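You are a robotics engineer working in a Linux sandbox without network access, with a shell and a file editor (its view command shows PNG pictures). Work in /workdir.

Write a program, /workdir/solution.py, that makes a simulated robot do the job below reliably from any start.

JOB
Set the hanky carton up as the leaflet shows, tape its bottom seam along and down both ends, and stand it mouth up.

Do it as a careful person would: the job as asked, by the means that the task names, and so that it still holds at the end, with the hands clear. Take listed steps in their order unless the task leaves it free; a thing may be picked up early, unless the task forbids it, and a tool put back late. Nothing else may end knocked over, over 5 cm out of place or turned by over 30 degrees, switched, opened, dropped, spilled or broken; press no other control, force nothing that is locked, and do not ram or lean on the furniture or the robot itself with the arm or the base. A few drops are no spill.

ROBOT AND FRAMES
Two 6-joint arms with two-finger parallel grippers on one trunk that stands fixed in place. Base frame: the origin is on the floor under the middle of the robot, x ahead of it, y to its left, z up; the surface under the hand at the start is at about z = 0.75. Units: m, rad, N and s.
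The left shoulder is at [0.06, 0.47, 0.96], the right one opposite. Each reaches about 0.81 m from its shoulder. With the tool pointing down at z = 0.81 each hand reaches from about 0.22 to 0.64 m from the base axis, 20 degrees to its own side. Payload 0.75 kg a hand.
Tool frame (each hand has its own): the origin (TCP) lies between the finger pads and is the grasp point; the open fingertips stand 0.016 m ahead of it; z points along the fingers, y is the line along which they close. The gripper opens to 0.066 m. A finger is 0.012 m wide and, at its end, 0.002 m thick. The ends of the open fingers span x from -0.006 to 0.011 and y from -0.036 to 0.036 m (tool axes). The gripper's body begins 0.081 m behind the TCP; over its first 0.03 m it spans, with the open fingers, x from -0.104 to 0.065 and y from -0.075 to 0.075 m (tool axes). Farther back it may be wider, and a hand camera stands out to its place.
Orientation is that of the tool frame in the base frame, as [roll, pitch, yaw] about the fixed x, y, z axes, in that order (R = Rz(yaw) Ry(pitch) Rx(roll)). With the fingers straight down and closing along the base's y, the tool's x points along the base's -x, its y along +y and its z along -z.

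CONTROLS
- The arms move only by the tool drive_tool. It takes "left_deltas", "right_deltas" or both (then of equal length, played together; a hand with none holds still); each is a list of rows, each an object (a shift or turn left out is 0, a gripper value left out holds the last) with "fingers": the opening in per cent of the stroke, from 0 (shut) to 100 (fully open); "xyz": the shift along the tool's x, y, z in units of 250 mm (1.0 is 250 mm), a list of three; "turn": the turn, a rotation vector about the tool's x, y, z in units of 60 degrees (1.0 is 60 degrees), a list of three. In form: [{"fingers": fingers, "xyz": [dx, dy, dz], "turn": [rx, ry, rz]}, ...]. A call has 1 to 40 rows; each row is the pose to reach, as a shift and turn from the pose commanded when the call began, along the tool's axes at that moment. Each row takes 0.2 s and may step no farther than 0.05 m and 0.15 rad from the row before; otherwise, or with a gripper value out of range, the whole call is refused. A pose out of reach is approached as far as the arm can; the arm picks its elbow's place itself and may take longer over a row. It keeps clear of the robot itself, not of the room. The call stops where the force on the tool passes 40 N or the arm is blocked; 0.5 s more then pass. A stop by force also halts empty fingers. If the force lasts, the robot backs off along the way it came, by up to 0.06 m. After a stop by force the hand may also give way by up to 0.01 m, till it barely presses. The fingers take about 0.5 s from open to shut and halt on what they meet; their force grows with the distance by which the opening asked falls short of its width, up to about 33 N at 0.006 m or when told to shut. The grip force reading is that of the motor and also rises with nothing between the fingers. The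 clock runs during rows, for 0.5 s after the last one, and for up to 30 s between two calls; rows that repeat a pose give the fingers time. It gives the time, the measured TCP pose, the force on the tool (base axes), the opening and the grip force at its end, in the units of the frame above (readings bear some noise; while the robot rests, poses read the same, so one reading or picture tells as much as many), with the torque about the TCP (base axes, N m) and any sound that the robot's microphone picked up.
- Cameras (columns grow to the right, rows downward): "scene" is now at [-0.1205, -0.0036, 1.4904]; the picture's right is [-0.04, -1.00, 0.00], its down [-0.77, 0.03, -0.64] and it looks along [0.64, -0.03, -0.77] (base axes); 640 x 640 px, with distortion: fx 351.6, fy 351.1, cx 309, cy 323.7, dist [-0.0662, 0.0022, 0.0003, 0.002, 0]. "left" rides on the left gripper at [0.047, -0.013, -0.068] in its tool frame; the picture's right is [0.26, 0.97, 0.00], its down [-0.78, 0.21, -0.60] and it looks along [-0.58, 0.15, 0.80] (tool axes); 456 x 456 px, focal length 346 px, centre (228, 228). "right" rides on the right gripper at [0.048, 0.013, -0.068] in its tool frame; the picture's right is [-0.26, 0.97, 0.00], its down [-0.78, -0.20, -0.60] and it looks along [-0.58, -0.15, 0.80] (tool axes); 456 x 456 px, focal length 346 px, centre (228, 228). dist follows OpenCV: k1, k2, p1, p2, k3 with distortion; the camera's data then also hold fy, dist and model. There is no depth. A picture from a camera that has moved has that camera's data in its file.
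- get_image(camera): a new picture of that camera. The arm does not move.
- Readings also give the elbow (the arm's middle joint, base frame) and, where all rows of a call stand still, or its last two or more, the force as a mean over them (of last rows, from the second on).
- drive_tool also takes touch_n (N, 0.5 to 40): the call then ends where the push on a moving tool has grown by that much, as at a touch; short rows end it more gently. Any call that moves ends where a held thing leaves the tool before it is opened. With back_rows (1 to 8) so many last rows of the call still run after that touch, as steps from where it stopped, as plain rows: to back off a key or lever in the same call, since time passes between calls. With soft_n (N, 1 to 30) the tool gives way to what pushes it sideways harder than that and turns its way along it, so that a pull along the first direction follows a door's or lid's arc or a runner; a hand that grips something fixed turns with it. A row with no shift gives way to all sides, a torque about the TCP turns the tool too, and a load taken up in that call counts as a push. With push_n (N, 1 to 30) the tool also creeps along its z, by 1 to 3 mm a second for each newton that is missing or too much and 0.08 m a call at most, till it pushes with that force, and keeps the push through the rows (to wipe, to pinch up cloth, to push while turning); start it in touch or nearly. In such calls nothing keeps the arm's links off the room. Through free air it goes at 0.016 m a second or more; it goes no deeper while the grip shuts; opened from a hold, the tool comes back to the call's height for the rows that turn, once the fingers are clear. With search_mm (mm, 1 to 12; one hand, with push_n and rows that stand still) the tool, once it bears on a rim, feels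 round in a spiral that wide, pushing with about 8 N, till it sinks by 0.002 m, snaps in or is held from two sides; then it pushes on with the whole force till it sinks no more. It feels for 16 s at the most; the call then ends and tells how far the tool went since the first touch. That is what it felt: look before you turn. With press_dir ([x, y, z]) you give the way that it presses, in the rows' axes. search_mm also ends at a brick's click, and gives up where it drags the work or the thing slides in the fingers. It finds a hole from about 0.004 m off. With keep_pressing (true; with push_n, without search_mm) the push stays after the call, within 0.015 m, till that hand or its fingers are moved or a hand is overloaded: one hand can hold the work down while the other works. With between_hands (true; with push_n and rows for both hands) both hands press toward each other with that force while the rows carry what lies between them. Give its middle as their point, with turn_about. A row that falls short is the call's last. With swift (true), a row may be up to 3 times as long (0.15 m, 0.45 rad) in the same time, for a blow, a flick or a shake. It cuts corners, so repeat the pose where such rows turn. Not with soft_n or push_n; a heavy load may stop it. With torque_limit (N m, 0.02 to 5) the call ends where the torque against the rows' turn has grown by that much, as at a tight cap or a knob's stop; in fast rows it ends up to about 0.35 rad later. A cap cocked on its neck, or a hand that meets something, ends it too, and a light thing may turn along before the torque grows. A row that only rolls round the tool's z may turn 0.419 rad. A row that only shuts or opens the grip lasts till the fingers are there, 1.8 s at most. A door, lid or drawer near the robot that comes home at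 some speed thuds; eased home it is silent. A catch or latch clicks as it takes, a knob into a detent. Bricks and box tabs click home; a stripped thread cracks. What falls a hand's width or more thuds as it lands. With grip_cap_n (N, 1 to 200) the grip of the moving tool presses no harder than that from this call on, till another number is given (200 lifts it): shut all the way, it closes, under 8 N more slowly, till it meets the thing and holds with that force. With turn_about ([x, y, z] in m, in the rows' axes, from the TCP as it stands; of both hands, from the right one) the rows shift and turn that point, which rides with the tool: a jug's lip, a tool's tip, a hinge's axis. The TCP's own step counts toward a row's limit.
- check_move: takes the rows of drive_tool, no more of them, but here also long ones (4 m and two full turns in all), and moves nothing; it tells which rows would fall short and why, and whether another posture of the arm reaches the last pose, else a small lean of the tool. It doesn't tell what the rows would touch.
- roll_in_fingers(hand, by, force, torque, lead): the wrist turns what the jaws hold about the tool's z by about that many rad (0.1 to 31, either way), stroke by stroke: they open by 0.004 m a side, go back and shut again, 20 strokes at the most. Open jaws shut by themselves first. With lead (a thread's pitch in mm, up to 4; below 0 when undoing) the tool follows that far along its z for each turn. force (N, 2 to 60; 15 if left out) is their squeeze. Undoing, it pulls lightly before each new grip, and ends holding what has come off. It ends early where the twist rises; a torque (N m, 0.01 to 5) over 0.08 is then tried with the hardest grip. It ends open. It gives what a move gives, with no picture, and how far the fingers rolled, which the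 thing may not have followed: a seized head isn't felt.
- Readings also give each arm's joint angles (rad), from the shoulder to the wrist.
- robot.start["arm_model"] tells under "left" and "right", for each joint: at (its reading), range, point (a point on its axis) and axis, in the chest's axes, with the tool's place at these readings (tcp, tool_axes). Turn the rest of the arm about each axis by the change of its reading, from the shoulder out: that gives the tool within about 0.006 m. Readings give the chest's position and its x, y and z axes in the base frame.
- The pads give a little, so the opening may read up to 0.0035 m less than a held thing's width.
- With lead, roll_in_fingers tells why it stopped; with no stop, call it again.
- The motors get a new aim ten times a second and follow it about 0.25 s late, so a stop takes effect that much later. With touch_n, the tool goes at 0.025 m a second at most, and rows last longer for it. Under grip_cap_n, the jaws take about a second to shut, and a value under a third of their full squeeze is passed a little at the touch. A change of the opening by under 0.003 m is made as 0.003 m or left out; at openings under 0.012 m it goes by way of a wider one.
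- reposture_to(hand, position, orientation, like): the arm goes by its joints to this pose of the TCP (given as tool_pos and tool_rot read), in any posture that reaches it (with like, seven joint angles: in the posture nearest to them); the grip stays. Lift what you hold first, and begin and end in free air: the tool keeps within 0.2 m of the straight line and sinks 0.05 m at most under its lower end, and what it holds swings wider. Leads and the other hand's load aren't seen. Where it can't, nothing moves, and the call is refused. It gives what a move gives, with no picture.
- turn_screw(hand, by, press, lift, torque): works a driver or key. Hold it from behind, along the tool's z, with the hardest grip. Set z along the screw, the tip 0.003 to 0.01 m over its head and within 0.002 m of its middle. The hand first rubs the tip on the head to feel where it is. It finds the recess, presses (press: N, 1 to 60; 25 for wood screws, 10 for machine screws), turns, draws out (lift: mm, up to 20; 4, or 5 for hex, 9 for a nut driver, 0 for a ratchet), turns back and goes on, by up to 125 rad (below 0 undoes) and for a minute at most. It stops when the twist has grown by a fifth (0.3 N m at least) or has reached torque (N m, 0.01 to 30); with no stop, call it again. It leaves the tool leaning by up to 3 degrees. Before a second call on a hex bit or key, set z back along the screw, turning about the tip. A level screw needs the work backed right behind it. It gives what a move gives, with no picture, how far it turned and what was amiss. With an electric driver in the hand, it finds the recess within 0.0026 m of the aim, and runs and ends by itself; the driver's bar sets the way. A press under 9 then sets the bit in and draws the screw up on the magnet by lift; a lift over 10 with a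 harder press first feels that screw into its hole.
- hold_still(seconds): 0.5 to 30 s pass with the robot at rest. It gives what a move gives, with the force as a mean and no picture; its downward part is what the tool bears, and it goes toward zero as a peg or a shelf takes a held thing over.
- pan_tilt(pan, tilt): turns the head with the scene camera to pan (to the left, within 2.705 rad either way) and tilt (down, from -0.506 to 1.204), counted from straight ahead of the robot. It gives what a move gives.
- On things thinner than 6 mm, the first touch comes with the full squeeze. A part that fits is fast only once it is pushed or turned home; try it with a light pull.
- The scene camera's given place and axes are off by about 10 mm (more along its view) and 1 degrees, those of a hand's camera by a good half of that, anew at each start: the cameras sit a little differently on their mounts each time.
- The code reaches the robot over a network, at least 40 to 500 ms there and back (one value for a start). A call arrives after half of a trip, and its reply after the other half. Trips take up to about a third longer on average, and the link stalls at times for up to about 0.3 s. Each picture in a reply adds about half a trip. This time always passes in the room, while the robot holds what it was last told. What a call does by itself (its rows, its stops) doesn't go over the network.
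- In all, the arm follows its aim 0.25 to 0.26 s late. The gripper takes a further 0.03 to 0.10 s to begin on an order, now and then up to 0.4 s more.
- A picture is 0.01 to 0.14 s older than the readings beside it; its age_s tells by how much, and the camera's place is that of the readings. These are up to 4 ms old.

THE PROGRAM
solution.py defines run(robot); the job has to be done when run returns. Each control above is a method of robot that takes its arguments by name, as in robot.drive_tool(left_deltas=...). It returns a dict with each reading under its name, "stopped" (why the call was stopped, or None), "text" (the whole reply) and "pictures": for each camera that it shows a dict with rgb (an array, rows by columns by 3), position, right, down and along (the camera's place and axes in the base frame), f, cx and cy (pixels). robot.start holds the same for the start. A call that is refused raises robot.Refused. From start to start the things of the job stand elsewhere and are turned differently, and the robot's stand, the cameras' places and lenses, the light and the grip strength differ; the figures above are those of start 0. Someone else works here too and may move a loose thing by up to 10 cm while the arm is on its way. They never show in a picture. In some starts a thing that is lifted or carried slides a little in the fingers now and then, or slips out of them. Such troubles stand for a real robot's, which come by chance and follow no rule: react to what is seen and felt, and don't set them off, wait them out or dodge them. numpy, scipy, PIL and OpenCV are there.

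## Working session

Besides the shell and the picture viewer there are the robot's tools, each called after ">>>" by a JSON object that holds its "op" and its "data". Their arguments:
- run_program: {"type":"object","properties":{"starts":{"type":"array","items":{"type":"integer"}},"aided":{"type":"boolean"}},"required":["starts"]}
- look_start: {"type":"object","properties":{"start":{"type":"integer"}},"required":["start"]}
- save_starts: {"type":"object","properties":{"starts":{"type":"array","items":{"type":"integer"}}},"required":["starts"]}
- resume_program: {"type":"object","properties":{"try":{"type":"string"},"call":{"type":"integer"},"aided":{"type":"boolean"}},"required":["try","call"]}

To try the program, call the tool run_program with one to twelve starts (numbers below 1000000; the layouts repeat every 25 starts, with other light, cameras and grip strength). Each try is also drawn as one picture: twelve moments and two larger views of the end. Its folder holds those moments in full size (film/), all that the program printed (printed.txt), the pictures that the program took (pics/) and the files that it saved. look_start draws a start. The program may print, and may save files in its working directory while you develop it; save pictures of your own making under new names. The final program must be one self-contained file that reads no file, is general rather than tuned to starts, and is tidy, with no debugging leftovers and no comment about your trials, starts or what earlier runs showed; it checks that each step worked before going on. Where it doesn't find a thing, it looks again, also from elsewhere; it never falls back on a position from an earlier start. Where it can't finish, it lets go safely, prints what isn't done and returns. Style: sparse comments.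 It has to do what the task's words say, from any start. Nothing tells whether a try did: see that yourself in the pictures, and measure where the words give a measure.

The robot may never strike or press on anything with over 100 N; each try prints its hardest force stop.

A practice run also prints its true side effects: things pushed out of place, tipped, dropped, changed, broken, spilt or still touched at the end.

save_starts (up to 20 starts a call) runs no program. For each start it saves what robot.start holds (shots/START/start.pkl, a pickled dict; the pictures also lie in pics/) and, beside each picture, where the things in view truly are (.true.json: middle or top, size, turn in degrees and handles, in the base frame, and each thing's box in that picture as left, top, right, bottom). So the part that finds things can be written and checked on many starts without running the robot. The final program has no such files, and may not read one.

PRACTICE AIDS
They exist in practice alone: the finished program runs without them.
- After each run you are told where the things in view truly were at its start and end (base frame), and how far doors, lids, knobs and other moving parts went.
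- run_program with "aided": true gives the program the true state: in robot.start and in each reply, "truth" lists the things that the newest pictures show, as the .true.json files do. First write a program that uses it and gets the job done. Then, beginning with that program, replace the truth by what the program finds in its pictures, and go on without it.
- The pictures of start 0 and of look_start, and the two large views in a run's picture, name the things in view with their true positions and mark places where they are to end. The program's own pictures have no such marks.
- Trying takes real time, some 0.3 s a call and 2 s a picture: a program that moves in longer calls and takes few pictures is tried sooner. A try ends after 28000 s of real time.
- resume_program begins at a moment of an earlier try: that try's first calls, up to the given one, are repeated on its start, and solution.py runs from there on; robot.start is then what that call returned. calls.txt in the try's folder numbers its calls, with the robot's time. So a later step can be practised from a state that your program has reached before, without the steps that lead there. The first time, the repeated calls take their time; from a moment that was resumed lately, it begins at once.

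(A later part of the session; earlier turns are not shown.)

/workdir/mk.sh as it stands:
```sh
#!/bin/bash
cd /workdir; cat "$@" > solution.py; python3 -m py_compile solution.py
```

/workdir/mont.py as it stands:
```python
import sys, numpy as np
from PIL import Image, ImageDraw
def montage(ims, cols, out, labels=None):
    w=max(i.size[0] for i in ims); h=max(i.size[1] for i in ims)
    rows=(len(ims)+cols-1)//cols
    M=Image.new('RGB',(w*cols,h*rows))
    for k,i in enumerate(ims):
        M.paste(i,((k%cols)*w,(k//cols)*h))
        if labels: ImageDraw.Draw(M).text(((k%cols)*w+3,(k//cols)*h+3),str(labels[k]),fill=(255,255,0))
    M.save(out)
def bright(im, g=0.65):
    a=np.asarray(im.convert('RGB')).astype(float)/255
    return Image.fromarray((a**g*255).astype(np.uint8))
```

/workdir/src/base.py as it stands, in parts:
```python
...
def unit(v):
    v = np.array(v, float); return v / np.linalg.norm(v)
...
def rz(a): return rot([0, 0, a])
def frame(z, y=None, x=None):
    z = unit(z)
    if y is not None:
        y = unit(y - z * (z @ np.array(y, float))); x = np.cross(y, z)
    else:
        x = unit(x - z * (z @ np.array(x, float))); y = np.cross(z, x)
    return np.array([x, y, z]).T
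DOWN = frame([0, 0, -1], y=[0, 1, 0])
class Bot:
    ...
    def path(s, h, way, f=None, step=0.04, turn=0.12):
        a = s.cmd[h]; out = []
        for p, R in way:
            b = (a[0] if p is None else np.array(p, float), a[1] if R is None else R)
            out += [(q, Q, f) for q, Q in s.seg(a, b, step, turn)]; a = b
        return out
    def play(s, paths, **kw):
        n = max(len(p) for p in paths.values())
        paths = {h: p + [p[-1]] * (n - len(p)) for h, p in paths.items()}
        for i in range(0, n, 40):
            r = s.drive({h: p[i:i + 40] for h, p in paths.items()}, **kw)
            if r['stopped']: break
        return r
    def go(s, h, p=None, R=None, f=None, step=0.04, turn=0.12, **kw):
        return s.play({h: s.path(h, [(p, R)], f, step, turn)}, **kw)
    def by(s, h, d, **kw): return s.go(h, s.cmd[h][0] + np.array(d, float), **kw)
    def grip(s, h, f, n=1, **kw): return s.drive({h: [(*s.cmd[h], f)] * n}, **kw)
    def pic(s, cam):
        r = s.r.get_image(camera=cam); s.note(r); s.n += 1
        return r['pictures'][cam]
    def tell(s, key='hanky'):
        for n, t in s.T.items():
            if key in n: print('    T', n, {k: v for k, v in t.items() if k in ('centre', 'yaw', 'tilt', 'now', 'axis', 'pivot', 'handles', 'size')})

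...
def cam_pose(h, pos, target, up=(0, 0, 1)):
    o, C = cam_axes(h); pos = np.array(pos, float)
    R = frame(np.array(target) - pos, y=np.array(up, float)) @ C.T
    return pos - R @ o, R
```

View /workdir/v/a.png

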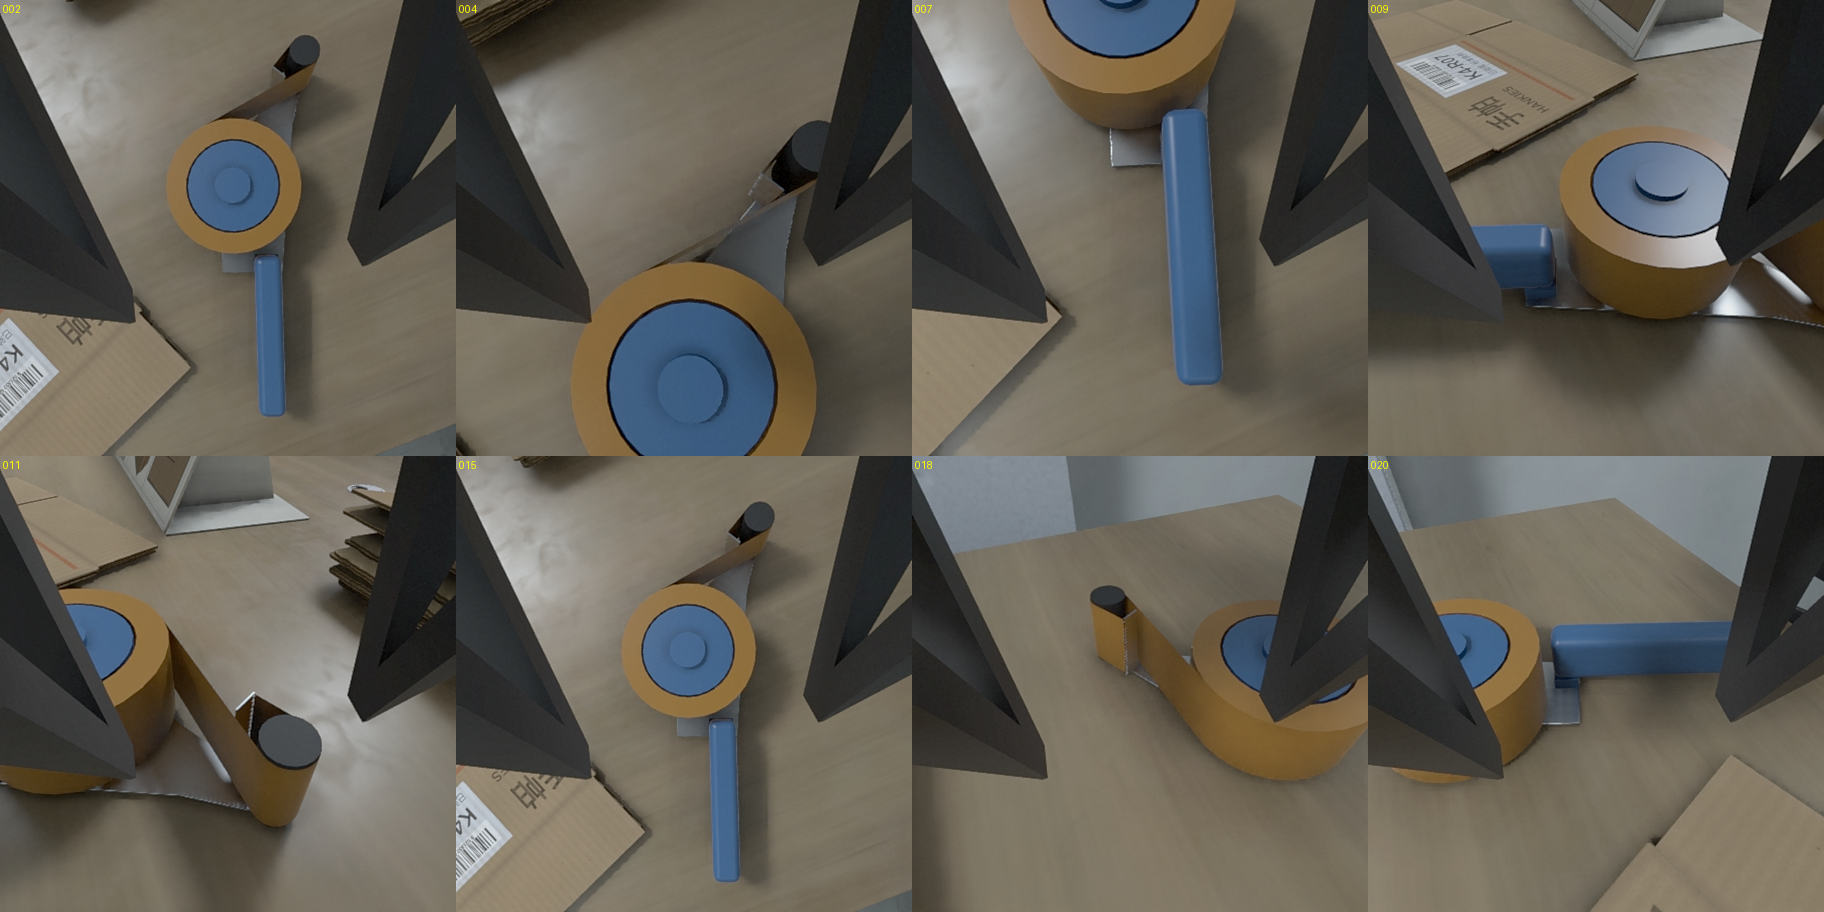

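```bash
cd /workdir; cat > vis.py <<'E'
import json, numpy as np, cv2
from PIL import Image
def load(path):
    c=json.load(open(path.replace('.png','.json'))); c={k:(np.array(v) if isinstance(v,list) else v) for k,v in c.items()}
    c['rgb']=np.asarray(Image.open(path).convert('RGB')); return c
def proj(c,P):
    d=np.asarray(P,float)-c['position']; z=d@c['along']; x=d@c['right']/z; y=d@c['down']/z
    if 'dist' in c:
        k1,k2,p1,p2,k3=c['dist']; r=x*x+y*y; s=1+r*(k1+r*(k2+r*k3))
        x,y=x*s+2*p1*x*y+p2*(r+2*x*x),y*s+p1*(r+2*y*y)+2*p2*x*y
    return np.stack([c['cx']+c['f']*x,c['cy']+c.get('fy',c['f'])*y],-1)
def ray(c,uv):
    uv=np.asarray(uv,float); x0=(uv[...,0]-c['cx'])/c['f']; y0=(uv[...,1]-c['cy'])/c.get('fy',c['f']); x,y=x0,y0
    if 'dist' in c:
        k1,k2,p1,p2,k3=c['dist']
        for _ in range(8):
            r=x*x+y*y; s=1+r*(k1+r*(k2+r*k3)); x,y=(x0-2*p1*x*y-p2*(r+2*x*x))/s,(y0-p1*(r+2*y*y)-2*p2*x*y)/s
    return x[...,None]*c['right']+y[...,None]*c['down']+c['along']
def onz(c,uv,z):
    d=ray(c,uv); return c['position']+d*((z-c['position'][2])/d[...,2])[...,None]
def ortho(c,o,ex,ey,w,h,res):
    X,Y=np.meshgrid(np.arange(w)-w/2,np.arange(h)-h/2)
    P=np.array(o)+X[...,None]*res*np.array(ex)+Y[...,None]*res*np.array(ey)
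    uv=proj(c,P).astype(np.float32)-0.5
    return cv2.remap(c['rgb'],uv[...,0],uv[...,1],cv2.INTER_CUBIC)
def gam(a,g=0.65): return ((a/255.)**g*255).astype(np.uint8)
E
python3 -c "
from vis import *
from mont import montage
a=np.radians(-22); ex=np.array([np.cos(a),np.sin(a),0]); ey=np.array([np.sin(a),-np.cos(a),0])
ims=[]
for n,z in [('015',0.803),('004',0.803),('015',0.752),('011',0.803)]:
    c=load(f'runs/004_start1/pics/{n}_right.png')
    im=gam(ortho(c,[0.459,-0.516,z],ex,ey,900,420,0.0004)).copy()
    for k in range(-17,18): cv2.line(im,(450+25*k,0),(450+25*k,420 if k%5==0 else 12),(255,0,0) if k%5 else (0,255,0),1)
    for k in range(-8,9): cv2.line(im,(0,210+25*k),(900 if k%5==0 else 12,210+25*k),(255,0,0) if k%5 else (0,255,0),1)
    ims.append(Image.fromarray(im))
montage(ims,2,'v/a.png')
"
```

```text
(no output)
```

View /workdir/v/a.png

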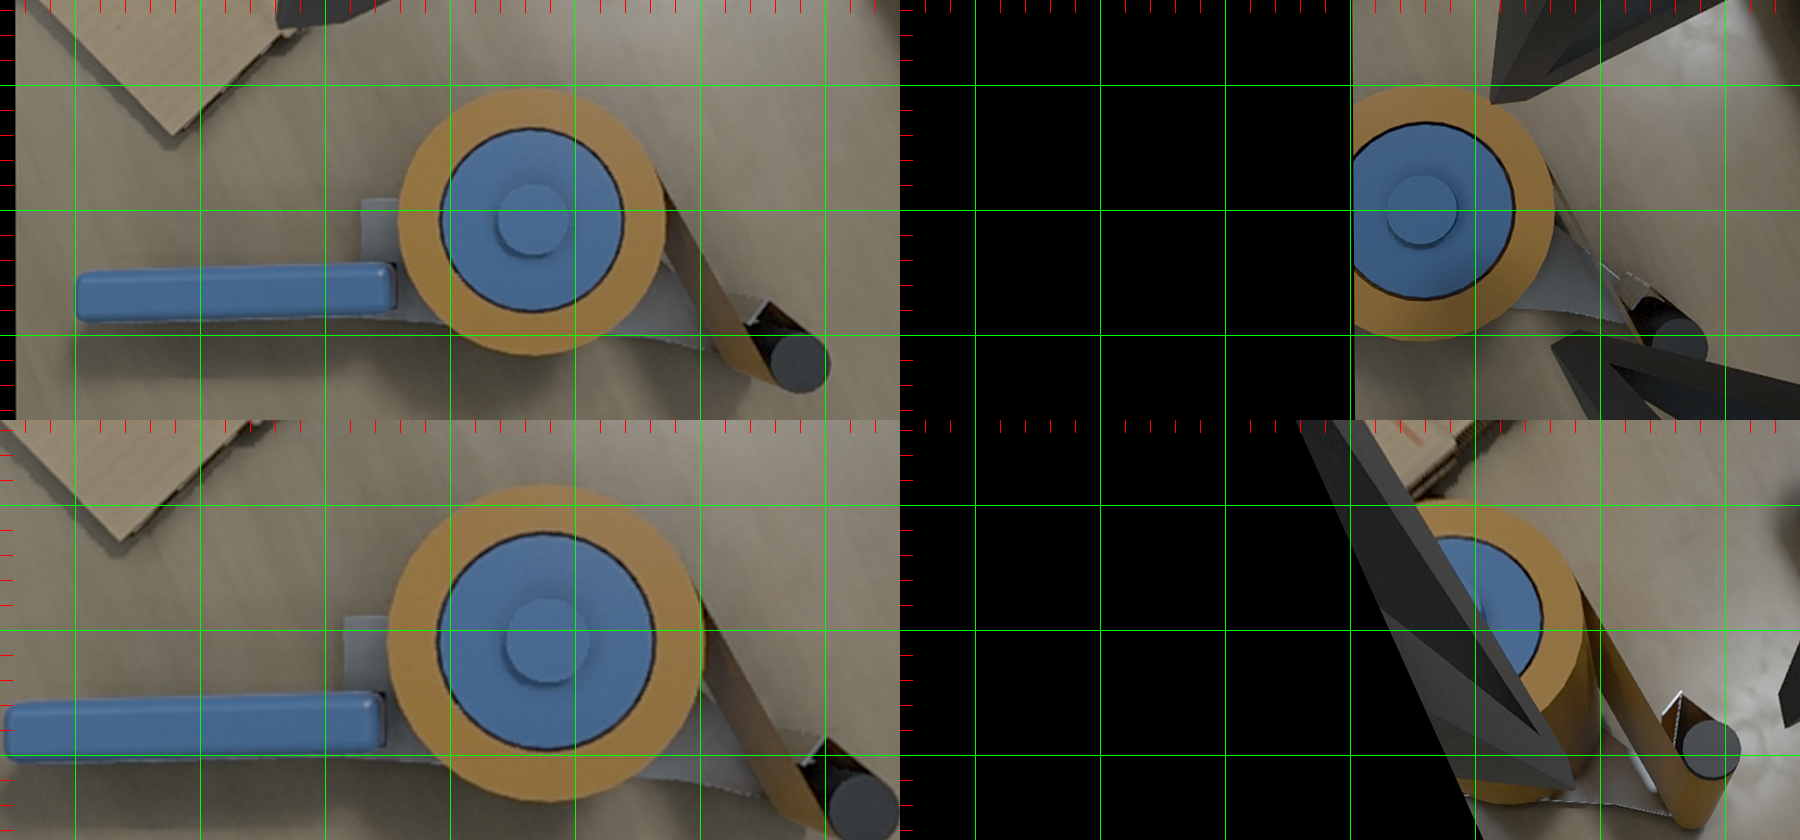

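```bash
cd /workdir; cat >> src/base.py <<'E'

import sys, builtins
def quiet_end():
    print('.' * 10)
def carton_frame(b):
    t = b.T['hanky carton back wall']; v = -np.array(t['axis'], float); v[2] = 0; v = unit(v)
    u = np.cross(v, Z); c = np.array(t['centre']) - 0.07 * u; c[2] = 0.75
    return c, u, v
E
cat > src/e2.py <<'E'
def run(robot):
    b=Bot(robot)
    P=np.array([0.33,0.08,1.0])
    b.go('right',[0.3,-0.25,1.05],DOWN)
    b.go('left',P,DOWN)
    def look(pos,tgt,up=(0,0,1)):
        p,R=cam_pose('right',pos,tgt,up); b.go('right',p,R); b.pic('right')
    look([0.33,-0.2,1.07],P+[0,0,0.06])
    b.go('left',P,rz(-np.pi/2)@DOWN); b.pic('right'); b.pic('scene')
    b.grip('left',0); b.pic('right'); b.pic('left')
    b.go('left',P,rz(np.pi/2)@DOWN); b.pic('right'); b.pic('scene')
    b.go('left',[0.3,0.3,1.05],DOWN)
    c,u,v=carton_frame(b)
    look(c+0.30*u+[0,0,0.15],c+0.1*u)
    look(c+0.22*u-0.2*v+[0,0,0.14],c+0.1*u-0.1*v)
    look(c+0.08*u-0.24*v+[0,0,0.14],c+0.0*u-0.12*v)
    b.go('right',[0.3,-0.3,1.05],DOWN); b.pic('scene')
    b.tell()
E
./mk.sh src/base.py src/e2.py
cat > show.py <<'E'
import sys,glob
from mont import *
# usage: show.py run pattern cols size [first last]
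run=sorted(glob.glob('runs/*'))[-1] if sys.argv[1]=='last' else glob.glob(f'runs/{sys.argv[1]}*')[0]
fs=[f for f in sorted(glob.glob(f'{run}/pics/*.png')) if not f.split('/')[-1].startswith('000') and (sys.argv[2]=='all' or any(k in f.split('/')[-1] for k in sys.argv[2].split(',')))]
cols=int(sys.argv[3]); S=int(sys.argv[4])
if len(sys.argv)>5: fs=fs[int(sys.argv[5]):(int(sys.argv[6]) if len(sys.argv)>6 else None)]
import json
ims=[]
for f in fs:
    im=bright(Image.open(f))
    if 'scene' in f:
        import vis, numpy as np
        c=vis.load(f); x,y=vis.proj(c,np.array([0.42,0,0.9])); r=int(c['f']*0.42); im=im.crop((int(x)-r,int(y)-r,int(x)+r,int(y)+r))
    else: im=im.rotate(180)
    ims.append(im.resize((S,S),Image.LANCZOS))
montage(ims,cols,'v/a.png',[f.split('/')[-1][:-4] for f in fs]); print(run,len(fs))
E
```

```text
(no output)
```

>>> {"op": "run_program", "data": {"starts": [6], "aided": true}}

```text
start 6: the program ran to its end; ended at 32 s after 22 calls; force stops 0; side effects: none; picture: runs/005_start6/film.png
truly, at the start (base frame, m): hanky carton middle [0.466, 0.077, 0.751], turned -97.0 degrees; hanky carton left bottom flap middle [0.384, 0.123, 0.757], turned to 0.0 degrees (shut 90.0, open 0.0); hanky carton back bottom flap middle [0.359, -0.05, 0.76], turned to 0.0 degrees (shut 90.0, open 0.0); hanky carton front bottom flap middle [0.377, 0.089, 0.751], turned to 0.0 degrees (shut 90.0, open 0.0); hanky carton left wall middle [0.471, 0.112, 0.757], turned to 2.0 degrees (shut 90.0, open 0.0); hanky carton back wall middle [0.449, -0.062, 0.76], turned to 178.0 degrees (shut 90.0, open 0.0); hanky carton left top flap middle [0.557, 0.101, 0.757], turned to 0.0 degrees (shut 90.0, open 0.0); hanky carton back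 top flap middle [0.538, -0.073, 0.76], turned to 0.0 degrees (shut 90.0, open 0.0); blue tape gun middle [0.466, -0.352, 0.779], turned 8.0 degrees; marker pen middle [0.605, 0.375, 0.759], turned 7.0 degrees; new tape roll middle [0.605, 0.465, 0.774], turned -90.0 degrees
truly, at the end (base frame, m): blue tape gun middle [0.466, -0.352, 0.779], turned 8.0 degrees; hanky carton left bottom flap middle [0.384, 0.123, 0.757], turned to 0.0 degrees (shut 90.0, open 0.0); hanky carton right bottom flap middle [0.358, -0.085, 0.754], turned to -0.0 degrees (shut 90.0, open 0.0); hanky carton front bottom flap middle [0.377, 0.089, 0.751], turned to 0.0 degrees (shut 90.0, open 0.0); hanky carton left wall middle [0.471, 0.112, 0.757], turned to 2.0 degrees (shut 90.0, open 0.0); hanky carton back bottom flap middle [0.359, -0.05, 0.76], turned to 0.0 degrees (shut 90.0, open 0.0); hanky carton back wall middle [0.449, -0.062, 0.76], turned to 178.0 degrees (shut 90.0, open 0.0); marker pen middle [0.605, 0.375, 0.759], turned 7.0 degrees; hanky carton left top flap middle [0.557, 0.101, 0.757], turned to 0.0 degrees (shut 90.0, open 0.0); new tape roll middle [0.605, 0.465, 0.774], turned -90.0 degrees; hanky carton back top flap middle [0.538, -0.073, 0.76], turned to 0.0 degrees (shut 90.0, open 0.0)
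truly, parts that move: hanky carton left bottom flap turns from 90 (shut) to 0 (open) degrees: 0 at the start, 0 to 0 on the way, 0 at the end; hanky carton back bottom flap turns from 90 (shut) to 0 (open) degrees: 0 at the start, 0 to 0 on the way, 0 at the end; hanky carton front bottom flap turns from 90 (shut) to 0 (open) degrees: 0 at the start, 0 to 0 on the way, 0 at the end; hanky carton left wall turns from 90 (shut) to 0 (open) degrees: 2 at the start, 2 to 2 on the way, 2 at the end; hanky carton back wall turns from 90 (shut) to 0 (open) degrees: 178 at the start, 178 to 178 on the way, 178 at the end; hanky carton left top flap turns from 90 (shut) to 0 (open) degrees: 0 at the start, 0 to 0 on the way, 0 at the end; hanky carton back top flap turns from 90 (shut) to 0 (open) degrees: 0 at the start, 0 to 0 on the way, 0 at the end; hanky carton front top flap turns from 90 (shut) to 0 (open) degrees: 0 at the start, 0 to 0 on the way, 0 at the end
 0.4] w=0.0659 g=0.1 q=[ 0.48  0.36  0.    1.83  0.34  0.81 -1.44]
[26.7] r p=[ 0.2784 -0.1426  0.8309] e=[ 1.544   0.5632 -2.1938]mm er=[ 0.1 -0.1  0.3] F=[ 0.   1.9 -2. ] w=0.0659 g=0.1 q=[ 1.01  0.27  0.    2.06 -0.09  0.62  0.06]
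[28.4] r p=[ 0.2628 -0.0174  0.8323] e=[-0.4619 -2.5426  1.6174]mm er=[ 0.2 -0.6  0.3] F=[-1.1 -3.6  0.3] w=0.0659 g=0.1 q=[ 1.2   0.57  0.    1.53 -0.14  0.92  0.55]
[31.3] r p=[ 0.299  -0.3016  1.0447] e=[-1.  -1.6 -5.3]mm er=[-0.1  0.5 -0.2] F=[ 0.6  0.6 -1.3] w=0.0659 g=0.0 q=[ 0.61 -0.21  0.    1.86  0.    1.51  0.61]
    T hanky carton {'centre': [0.466, 0.077, 0.751], 'size': [0.21, 0.11, 0.003], 'yaw': -97.0, 'tilt': 0}
    T hanky carton left bottom flap {'centre': [0.384, 0.123, 0.757], 'handles': [[0.355, 0.104, 0.758]], 'axis': [-0.13, -0.99, 0.03], 'pivot': [0.42, 0.119, 0.757], 'now': 0.0}
    T hanky carton back bottom flap {'centre': [0.359, -0.05, 0.76], 'handles': [[0.328, -0.08, 0.76]], 'axis': [-0.13, -0.99, 0.0], 'pivot': [0.394, -0.055, 0.76], 'now': 0.0}
    T hanky carton front bottom flap {'centre': [0.377, 0.089, 0.751], 'handles': [[0.354, 0.126, 0.751]], 'axis': [0.13, 0.99, 0.0], 'pivot': [0.412, 0.084, 0.751], 'now': 0.0}
    T hanky carton left wall {'centre': [0.471, 0.112, 0.757], 'axis': [-0.99, 0.13, 0.0], 'pivot': [0.462, 0.043, 0.758], 'now': 2.0}
    T hanky carton back wall {'centre': [0.449, -0.062, 0.76], 'axis': [-0.99, 0.13, 0.0], 'pivot': [0.435, -0.166, 0.758], 'now': 178.0}
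    T hanky carton left top flap {'centre': [0.557, 0.101, 0.757], 'handles': [[0.584, 0.098, 0.757]], 'axis': [0.13, 0.99, -0.03], 'pivot': [0.522, 0.106, 0.757], 'now': 0.0}
    T hanky carton back top flap {'centre': [0.538, -0.073, 0.76], 'handles': [[0.565, -0.076, 0.76]], 'axis': [0.13, 0.99, 0.0], 'pivot': [0.503, -0.069, 0.76], 'now': 0.0}
    T hanky carton front top flap {'centre': [0.556, 0.066, 0.751], 'handles': [[0.583, 0.062, 0.751]], 'axis': [-0.13, -0.99, 0.0], 'pivot': [0.521, 0.07, 0.751], 'now': 0.0}
    T hanky carton right wall {'centre': [0.444, -0.097, 0.754], 'axis': [-0.99, 0.13, 0.0], 'pivot': [0.453, -0.027, 0.753], 'now': 2.0}
    T hanky carton right bottom flap {'centre': [0.358, -0.085, 0.754], 'handles': [[0.334, -0.06, 0.753]], 'axis': [0.13, 0.99, -0.03], 'pivot': [0.393, -0.09, 0.754], 'now': -0.0}
    T hanky carton right top flap {'centre': [0.53, -0.107, 0.754], 'handles': [[0.557, -0.111, 0.754]], 'axis': [-0.13, -0.99, 0.03], 'pivot': [0.495, -0.103, 0.754], 'now': -0.0}
```

```bash
cd /workdir; python3 show.py last all 4 456
```

```text
runs/005_start6 11
```

View /workdir/v/a.png

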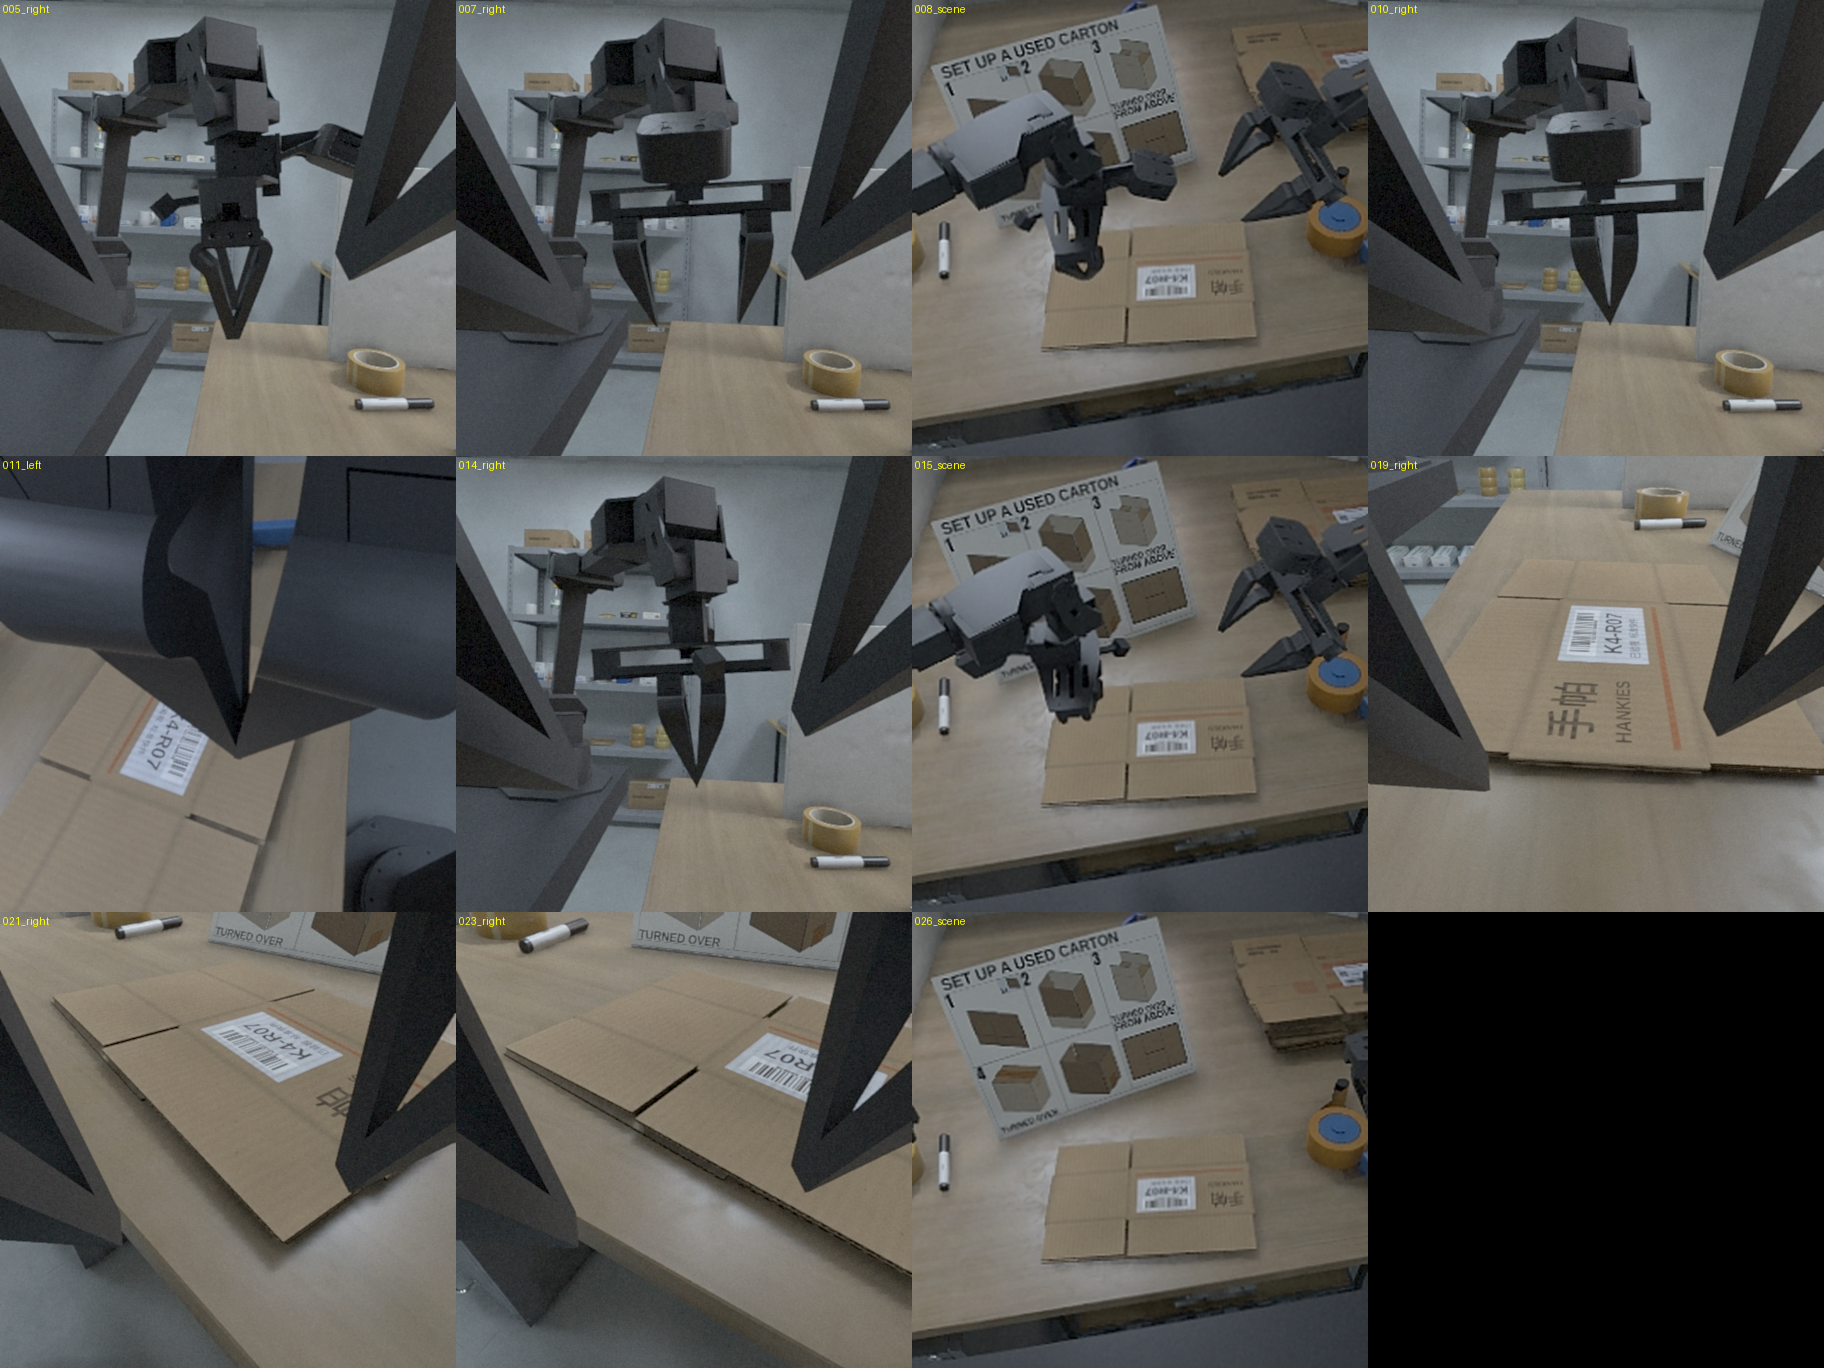

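```bash
cd /workdir; cat >> src/base.py <<'E'
_log = open('log.txt', 'w')
def print(*a, **k):
    builtins.print(*a, **k, file=_log, flush=True)
def angles(b):
    d = {n.replace('hanky carton ', '').replace('bottom', 'B').replace('top', 'T').replace(' flap', '').replace(' ', ''): t['now'] for n, t in b.T.items() if 'hanky' in n and 'now' in t}
    t = b.T.get('hanky carton', {})
    print('     A', d, t.get('centre'), t.get('yaw'), t.get('tilt'), b.T.get('hanky carton back wall', {}).get('centre'))
E
cat > src/e3.py <<'E'
def run(robot):
    b=Bot(robot)
    c,u,v=carton_frame(b)
    el=np.radians(35)
    zR=-u*np.cos(el)-Z*np.sin(el)
    RR=frame(zR,x=-v)
    print(RR)
    low=np.array([0.0025,0.034*np.sign(-RR[2,1]),0.016])
    tip=c+0.20*u+0.03*Z
    RL=frame(-Z+0.1*u,y=v)
    RL=frame(-Z+0.1*u,x=-u)
    pl=c-0.20*u+0.05*Z
    b.play({'right':b.path('right',[(tip-RR@low+0.08*Z,RR),(tip-RR@low,RR)]),'left':b.path('left',[(pl+0.05*Z,RL),(pl,RL)])})
    b.by('right',[0,0,-0.05],touch_n=3)
    b.by('left',[0,0,-0.05],touch_n=3)
    b.by('left',0.012*u+0.002*Z,step=0.01)
    b.pic('scene'); b.pic('right'); b.pic('left'); angles(b)
    b.by('right',-0.035*u,step=0.005); angles(b)
    b.pic('right')
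    b.by('right',-0.015*u,step=0.005); angles(b)
    b.pic('right')
    p0=b.cmd['right'][0]
    r=0.125
    for a in range(10,101,10):
        a=np.radians(a)
        b.go('right',p0+r*((np.cos(a)-1)*u+np.sin(a)*Z),step=0.01); angles(b)
        if round(np.degrees(a))%30==0: b.pic('scene')
    b.by('right',0.1*u); b.pic('scene'); angles(b)
    robot.hold_still(seconds=3); b.pic('scene'); angles(b)
E
./mk.sh src/base.py src/e3.py
```

```text
(no output)
```

>>> {"op": "run_program", "data": {"starts": [6], "aided": true}}

```text
start 6: the program ran to its end; ended at 33 s after 28 calls; force stops 0; side effects: hanky carton right is still touched; picture: runs/006_start6/film.png
truly, at the start (base frame, m): hanky carton middle [0.466, 0.077, 0.751], turned -97.0 degrees; hanky carton left bottom flap middle [0.384, 0.123, 0.757], turned to 0.0 degrees (shut 90.0, open 0.0); hanky carton back bottom flap middle [0.359, -0.05, 0.76], turned to 0.0 degrees (shut 90.0, open 0.0); hanky carton front bottom flap middle [0.377, 0.089, 0.751], turned to 0.0 degrees (shut 90.0, open 0.0); hanky carton left wall middle [0.471, 0.112, 0.757], turned to 2.0 degrees (shut 90.0, open 0.0); hanky carton back wall middle [0.449, -0.062, 0.76], turned to 178.0 degrees (shut 90.0, open 0.0); hanky carton left top flap middle [0.557, 0.101, 0.757], turned to 0.0 degrees (shut 90.0, open 0.0); hanky carton back top flap middle [0.538, -0.073, 0.76], turned to 0.0 degrees (shut 90.0, open 0.0); blue tape gun middle [0.466, -0.352, 0.779], turned 8.0 degrees; marker pen middle [0.605, 0.375, 0.759], turned 7.0 degrees; new tape roll middle [0.605, 0.465, 0.774], turned -90.0 degrees
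truly, at the end (base frame, m): hanky carton middle [0.467, 0.081, 0.793], turned -95.0 degrees; hanky carton right wall middle [0.452, -0.078, 0.864], turned to 2.0 degrees (shut 90.0, open 0.0); hanky carton back wall middle [0.456, -0.044, 0.856], turned to 178.0 degrees (shut 90.0, open 0.0); hanky carton left wall middle [0.471, 0.115, 0.784], turned to 2.0 degrees (shut 90.0, open 0.0); hanky carton right bottom flap middle [0.366, -0.07, 0.864], turned to -0.0 degrees (shut 90.0, open 0.0); hanky carton back bottom flap middle [0.366, -0.035, 0.856], turned to 0.0 degrees (shut 90.0, open 0.0); hanky carton left top flap middle [0.557, 0.107, 0.784], turned to 0.0 degrees (shut 90.0, open 0.0); hanky carton back top flap middle [0.546, -0.052, 0.856], turned to 0.0 degrees (shut 90.0, open 0.0); hanky carton left bottom flap middle [0.384, 0.124, 0.784], turned to 0.0 degrees (shut 90.0, open 0.0); hanky carton front top flap middle [0.557, 0.073, 0.793], turned to -0.0 degrees (shut 90.0, open 0.0); hanky carton front bottom flap middle [0.377, 0.09, 0.793], turned to 0.0 degrees (shut 90.0, open 0.0); marker pen middle [0.605, 0.375, 0.759], turned 7.0 degrees; blue tape gun middle [0.466, -0.352, 0.779], turned 8.0 degrees; new tape roll middle [0.605, 0.465, 0.774], turned -90.0 degrees; carton leaflet middle [0.796, 0.104, 0.883], turned -73.0 degrees
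truly, parts that move: hanky carton left bottom flap turns from 90 (shut) to 0 (open) degrees: 0 at the start, 0 to 0 on the way, 0 at the end; hanky carton back bottom flap turns from 90 (shut) to 0 (open) degrees: 0 at the start, 0 to 0 on the way, 0 at the end; hanky carton front bottom flap turns from 90 (shut) to 0 (open) degrees: 0 at the start, 0 to 0 on the way, 0 at the end; hanky carton left wall turns from 90 (shut) to 0 (open) degrees: 2 at the start, 2 to 2.1 on the way, 2 at the end; hanky carton back wall turns from 90 (shut) to 0 (open) degrees: 178 at the start, 177.9 to 178 on the way, 178 at the end; hanky carton left top flap turns from 90 (shut) to 0 (open) degrees: 0 at the start, 0 to 0 on the way, 0 at the end; hanky carton back top flap turns from 90 (shut) to 0 (open) degrees: 0 at the start, 0 to 0 on the way, 0 at the end; flat cup carton first short base flap turns from 90 (shut) to 0 (open) degrees: 0.1 at the start, 0.1 to 0.1 on the way, 0.1 at the end
```

```bash
cd /workdir; python3 show.py last all 5 380; cat $(ls -d runs/* | tail -1)/log.txt
```

```text
runs/006_start6 10
[[-0.9915  0.0747  0.1066]
 [ 0.1302  0.5687  0.8122]
 [-0.      0.8192 -0.5736]]
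[4.0] r p=[ 0.4355 -0.1817  0.8193] e=[0.1141 3.1782 2.2716]mm er=[ 0.5 -0.1  0.2] F=[-0.7  0.3  2. ] w=0.0659 g=0.1 q=[ 0.34  0.56  0.    2.    1.56  0.83 -0.83]
[4.0] l p=[0.4862 0.204  0.8065] e=[ 2.0472 -1.7019  6.5   ]mm er=[-0.3 -0.6  0.2] F=[ 0.1 -1.5  1.4] w=0.0659 g=0.0 q=[ 0.52  0.68  0.    1.43  0.11  0.99 -1.24]
[6.4] r p=[ 0.4352 -0.1829  0.787 ] e=[-0.1859  1.9782 19.9716]mm er=[ 0.7  0.7 -0.3] F=[-1.2 -0.7  3.5] w=0.0653 g=0.0 q=[ 0.34  0.65  0.    1.98  1.63  0.83 -0.92]
   !! stopped in row 2 (right hand): the force on the tool changed by as much as was asked; the commanded pose now lies on the row's line, as far along as the tool got ["stopped in row 2 (right hand): the force on the tool changed by as much as was asked; the commanded pose now lies on the row's line, as far along as the tool got"]
[9.1] l p=[0.4894 0.2019 0.7707] e=[ 5.2472 -3.8019 20.7   ]mm er=[-0.6 -0.9  0.1] F=[-0.8  0.9  2.4] w=0.0659 g=0.1 q=[ 0.52  0.75  0.    1.43  0.12  0.91 -1.25]
   !! stopped in row 2 (left hand): the force on the tool changed by as much as was asked; the commanded pose now lies on the row's line, as far along as the tool got ["stopped in row 2 (left hand): the force on the tool changed by as much as was asked; the commanded pose now lies on the row's line, as far along as the tool got"]
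[10.2] l p=[0.4876 0.19   0.7759] e=[-0.2377 -0.0021  3.2   ]mm er=[-0.2 -0.1  0.1] F=[-4.2  2.3  0.7] w=0.0659 g=0.1 q=[ 0.54  0.75  0.    1.41  0.12  0.93 -1.23]
     A {'leftB': 0.0, 'backB': 0.0, 'frontB': 0.0, 'leftwall': 2.0, 'backwall': 178.0, 'leftT': 0.0, 'backT': 0.0, 'rightwall': 2.0, 'rightT': -0.0, 'frontT': 0.0} [0.466, 0.077, 0.751] -97.0 0 [0.449, -0.062, 0.76]
[13.1] r p=[ 0.4411 -0.1533  0.7878] e=[ 1.3432 -5.1021  0.8   ]mm er=[-0.4 -0.2 -0.2] F=[-2.8 -2.2  1.4] w=0.0659 g=0.1 q=[ 0.4   0.67  0.    1.92  1.65  0.78 -0.87]
     A {'leftB': 0.0, 'backB': 0.0, 'frontB': 0.0, 'leftwall': 2.0, 'backwall': 178.0, 'leftT': 0.0, 'backT': 0.0, 'rightwall': 2.0, 'rightT': -0.0, 'frontT': 0.0} [0.467, 0.083, 0.752] -97.0 0 [0.451, -0.056, 0.761]
[14.7] r p=[ 0.4425 -0.1376  0.7873] e=[ 0.7902 -4.2744  0.3   ]mm er=[-0.4 -0.2 -0.2] F=[-1.2 -2.1  0.9] w=0.0659 g=0.1 q=[ 0.44  0.69  0.    1.88  1.66  0.77 -0.84]
     A {'leftB': 0.0, 'backB': 0.0, 'frontB': 0.0, 'leftwall': 2.1, 'backwall': 177.9, 'leftT': 0.0, 'backT': 0.0, 'rightwall': 2.1, 'rightT': -0.0, 'frontT': 0.0} [0.467, 0.084, 0.754] -96.0 1 [0.452, -0.055, 0.766]
[16.2] r p=[ 0.4417 -0.1348  0.7993] e=[-0.257  -3.3573 -9.406 ]mm er=[-0.8  0.8 -0.3] F=[ 1.7 -0.4 -3.4] w=0.0659 g=0.1 q=[ 0.45  0.66  0.    1.88  1.62  0.76 -0.77]
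     A {'leftB': 0.0, 'backB': 0.0, 'frontB': 0.0, 'leftwall': 2.1, 'backwall': 177.9, 'leftT': 0.0, 'backT': 0.0, 'rightwall': 2.1, 'rightT': -0.0, 'frontT': 0.0} [0.466, 0.084, 0.758] -96.0 4 [0.451, -0.055, 0.775]
[17.4] r p=[ 0.4405 -0.1309  0.8183] e=[ -2.1912  -5.0487 -11.4525]mm er=[-0.9  1.2 -0.3] F=[ 0.7 -1.1 -2.7] w=0.0659 g=0.0 q=[ 0.46  0.61  0.    1.88  1.57  0.75 -0.68]
     A {'leftB': 0.0, 'backB': 0.0, 'frontB': 0.0, 'leftwall': 2.1, 'backwall': 177.9, 'leftT': 0.0, 'backT': 0.0, 'rightwall': 2.1, 'rightT': -0.0, 'frontT': 0.0} [0.466, 0.084, 0.764] -96.0 7 [0.45, -0.053, 0.789]
[18.7] r p=[ 0.4414 -0.1214  0.8374] e=[ -2.4901  -4.6787 -12.1   ]mm er=[-1.   1.2 -0.2] F=[-0.1 -0.6 -3.1] w=0.0659 g=0.1 q=[ 0.48  0.57  0.    1.86  1.52  0.74 -0.6 ]
     A {'leftB': 0.0, 'backB': 0.0, 'frontB': 0.0, 'leftwall': 2.1, 'backwall': 177.9, 'leftT': 0.0, 'backT': 0.0, 'rightwall': 2.1, 'rightT': -0.0, 'frontT': -0.0} [0.466, 0.085, 0.771] -96.0 11 [0.451, -0.051, 0.805]
[20.1] r p=[ 0.4432 -0.1094  0.8551] e=[ -2.3173  -5.0699 -12.2485]mm er=[-1.2  1.3 -0.1] F=[-0.1  0.2 -3.6] w=0.0659 g=0.0 q=[ 0.5   0.54  0.    1.82  1.46  0.73 -0.5 ]
     A {'leftB': 0.0, 'backB': 0.0, 'frontB': 0.0, 'leftwall': 2.1, 'backwall': 177.9, 'leftT': 0.0, 'backT': 0.0, 'rightwall': 2.1, 'rightT': -0.0, 'frontT': -0.0} [0.467, 0.086, 0.777] -96.0 14 [0.452, -0.047, 0.82]
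[21.3] r p=[ 0.4449 -0.0941  0.8689] e=[ -2.6232  -5.0459 -13.8556]mm er=[-1.2  1.3 -0.1] F=[-0.2 -1.  -2.6] w=0.0659 g=0.0 q=[ 0.53  0.53  0.    1.78  1.42  0.72 -0.42]
     A {'leftB': 0.0, 'backB': 0.0, 'frontB': 0.0, 'leftwall': 2.1, 'backwall': 177.9, 'leftT': 0.0, 'backT': 0.0, 'rightwall': 2.1, 'rightT': -0.0, 'frontT': -0.0} [0.467, 0.087, 0.783] -96.0 18 [0.453, -0.043, 0.833]
[22.6] r p=[ 0.4483 -0.075   0.884 ] e=[ -1.547   -3.6424 -11.2532]mm er=[-1.1  0.8  0. ] F=[-0.1 -1.3 -2.1] w=0.0659 g=0.0 q=[ 0.56  0.53  0.    1.72  1.37  0.7  -0.32]
     A {'leftB': 0.0, 'backB': 0.0, 'frontB': 0.0, 'leftwall': 2.1, 'backwall': 177.9, 'leftT': 0.0, 'backT': 0.0, 'rightwall': 2.1, 'rightT': -0.0, 'frontT': -0.0} [0.468, 0.089, 0.789] -96.0 21 [0.455, -0.038, 0.848]
[24.1] r p=[ 0.4507 -0.0556  0.9003] e=[-1.718  -3.8218 -4.1616]mm er=[-0.8  0.3 -0. ] F=[-2.1 -1.4  0.1] w=0.0659 g=0.0 q=[ 0.6   0.53  0.    1.66  1.32  0.69 -0.24]
     A {'leftB': 0.0, 'backB': 0.0, 'frontB': 0.0, 'leftwall': 2.1, 'backwall': 177.9, 'leftT': 0.0, 'backT': 0.0, 'rightwall': 2.1, 'rightT': -0.0, 'frontT': -0.0, 'rightB': -0.0} [0.469, 0.091, 0.796] -95.0 25 [0.457, -0.031, 0.863]
[25.4] r p=[ 0.4571 -0.0382  0.9095] e=[ 1.9418 -7.2892 -0.601 ]mm er=[-0.8 -0.  -0.5] F=[-3.  -5.1  1.2] w=0.0659 g=0.1 q=[ 0.62  0.55  0.    1.58  1.27  0.67 -0.15]
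     A {'leftB': 0.0, 'backB': 0.0, 'frontB': 0.0, 'leftwall': 2.0, 'backwall': 178.0, 'leftT': 0.0, 'backT': 0.0, 'rightwall': 2.0, 'rightT': -0.0, 'frontT': -0.0, 'rightB': -0.0} [0.472, 0.096, 0.801] -95.0 28 [0.462, -0.023, 0.874]
[26.6] r p=[ 0.47   -0.0264  0.9121] e=[ 12.0158 -17.0105   0.1   ]mm er=[-0.8 -0.2 -1.4] F=[-4.8 -9.9  3.6] w=0.0659 g=0.1 q=[ 0.63  0.59  0.    1.5   1.22  0.66 -0.07]
     A {'leftB': 0.0, 'backB': 0.0, 'frontB': 0.0, 'leftwall': 2.0, 'backwall': 178.0, 'leftT': 0.0, 'backT': 0.0, 'rightwall': 2.0, 'rightT': -0.0, 'frontT': -0.0, 'rightB': -0.0} [0.48, 0.108, 0.801] -94.0 28 [0.472, -0.011, 0.875]
[28.0] r p=[ 0.4863 -0.0163  0.9121] e=[ 25.4898 -28.4317   1.999 ]mm er=[-0.5 -0.6 -2.6] F=[ -5.2 -15.2   6.5] w=0.0659 g=0.1 q=[ 0.64  0.64  0.    1.41  1.18  0.65 -0.02]
     A {'leftB': 0.0, 'backB': 0.0, 'frontB': 0.0, 'leftwall': 2.0, 'backwall': 178.0, 'leftT': 0.0, 'backT': 0.0, 'rightwall': 2.0, 'rightT': -0.0, 'frontT': -0.0, 'rightB': -0.0} [0.489, 0.119, 0.801] -92.0 28 [0.484, 0.0, 0.875]
[29.3] r p=[ 0.4486 -0.0884  0.9002] e=[ 0.8093 -1.3829 -9.901 ]mm er=[-0.8  0.6 -0.1] F=[ 3.7  1.8 -2.9] w=0.0659 g=0.1 q=[ 0.54  0.48  0.    1.74  1.34  0.73 -0.3 ]
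     A {'leftB': 0.0, 'backB': 0.0, 'frontB': 0.0, 'leftwall': 2.0, 'backwall': 178.0, 'leftT': 0.0, 'backT': 0.0, 'rightwall': 2.0, 'rightT': -0.0, 'frontT': -0.0, 'rightB': -0.0} [0.467, 0.081, 0.793] -95.0 23 [0.456, -0.044, 0.855]
     A {'leftB': 0.0, 'backB': 0.0, 'frontB': 0.0, 'leftwall': 2.0, 'backwall': 178.0, 'leftT': 0.0, 'backT': 0.0, 'rightwall': 2.0, 'rightT': -0.0, 'frontT': -0.0, 'rightB': -0.0} [0.467, 0.081, 0.793] -95.0 23 [0.456, -0.044, 0.856]
```

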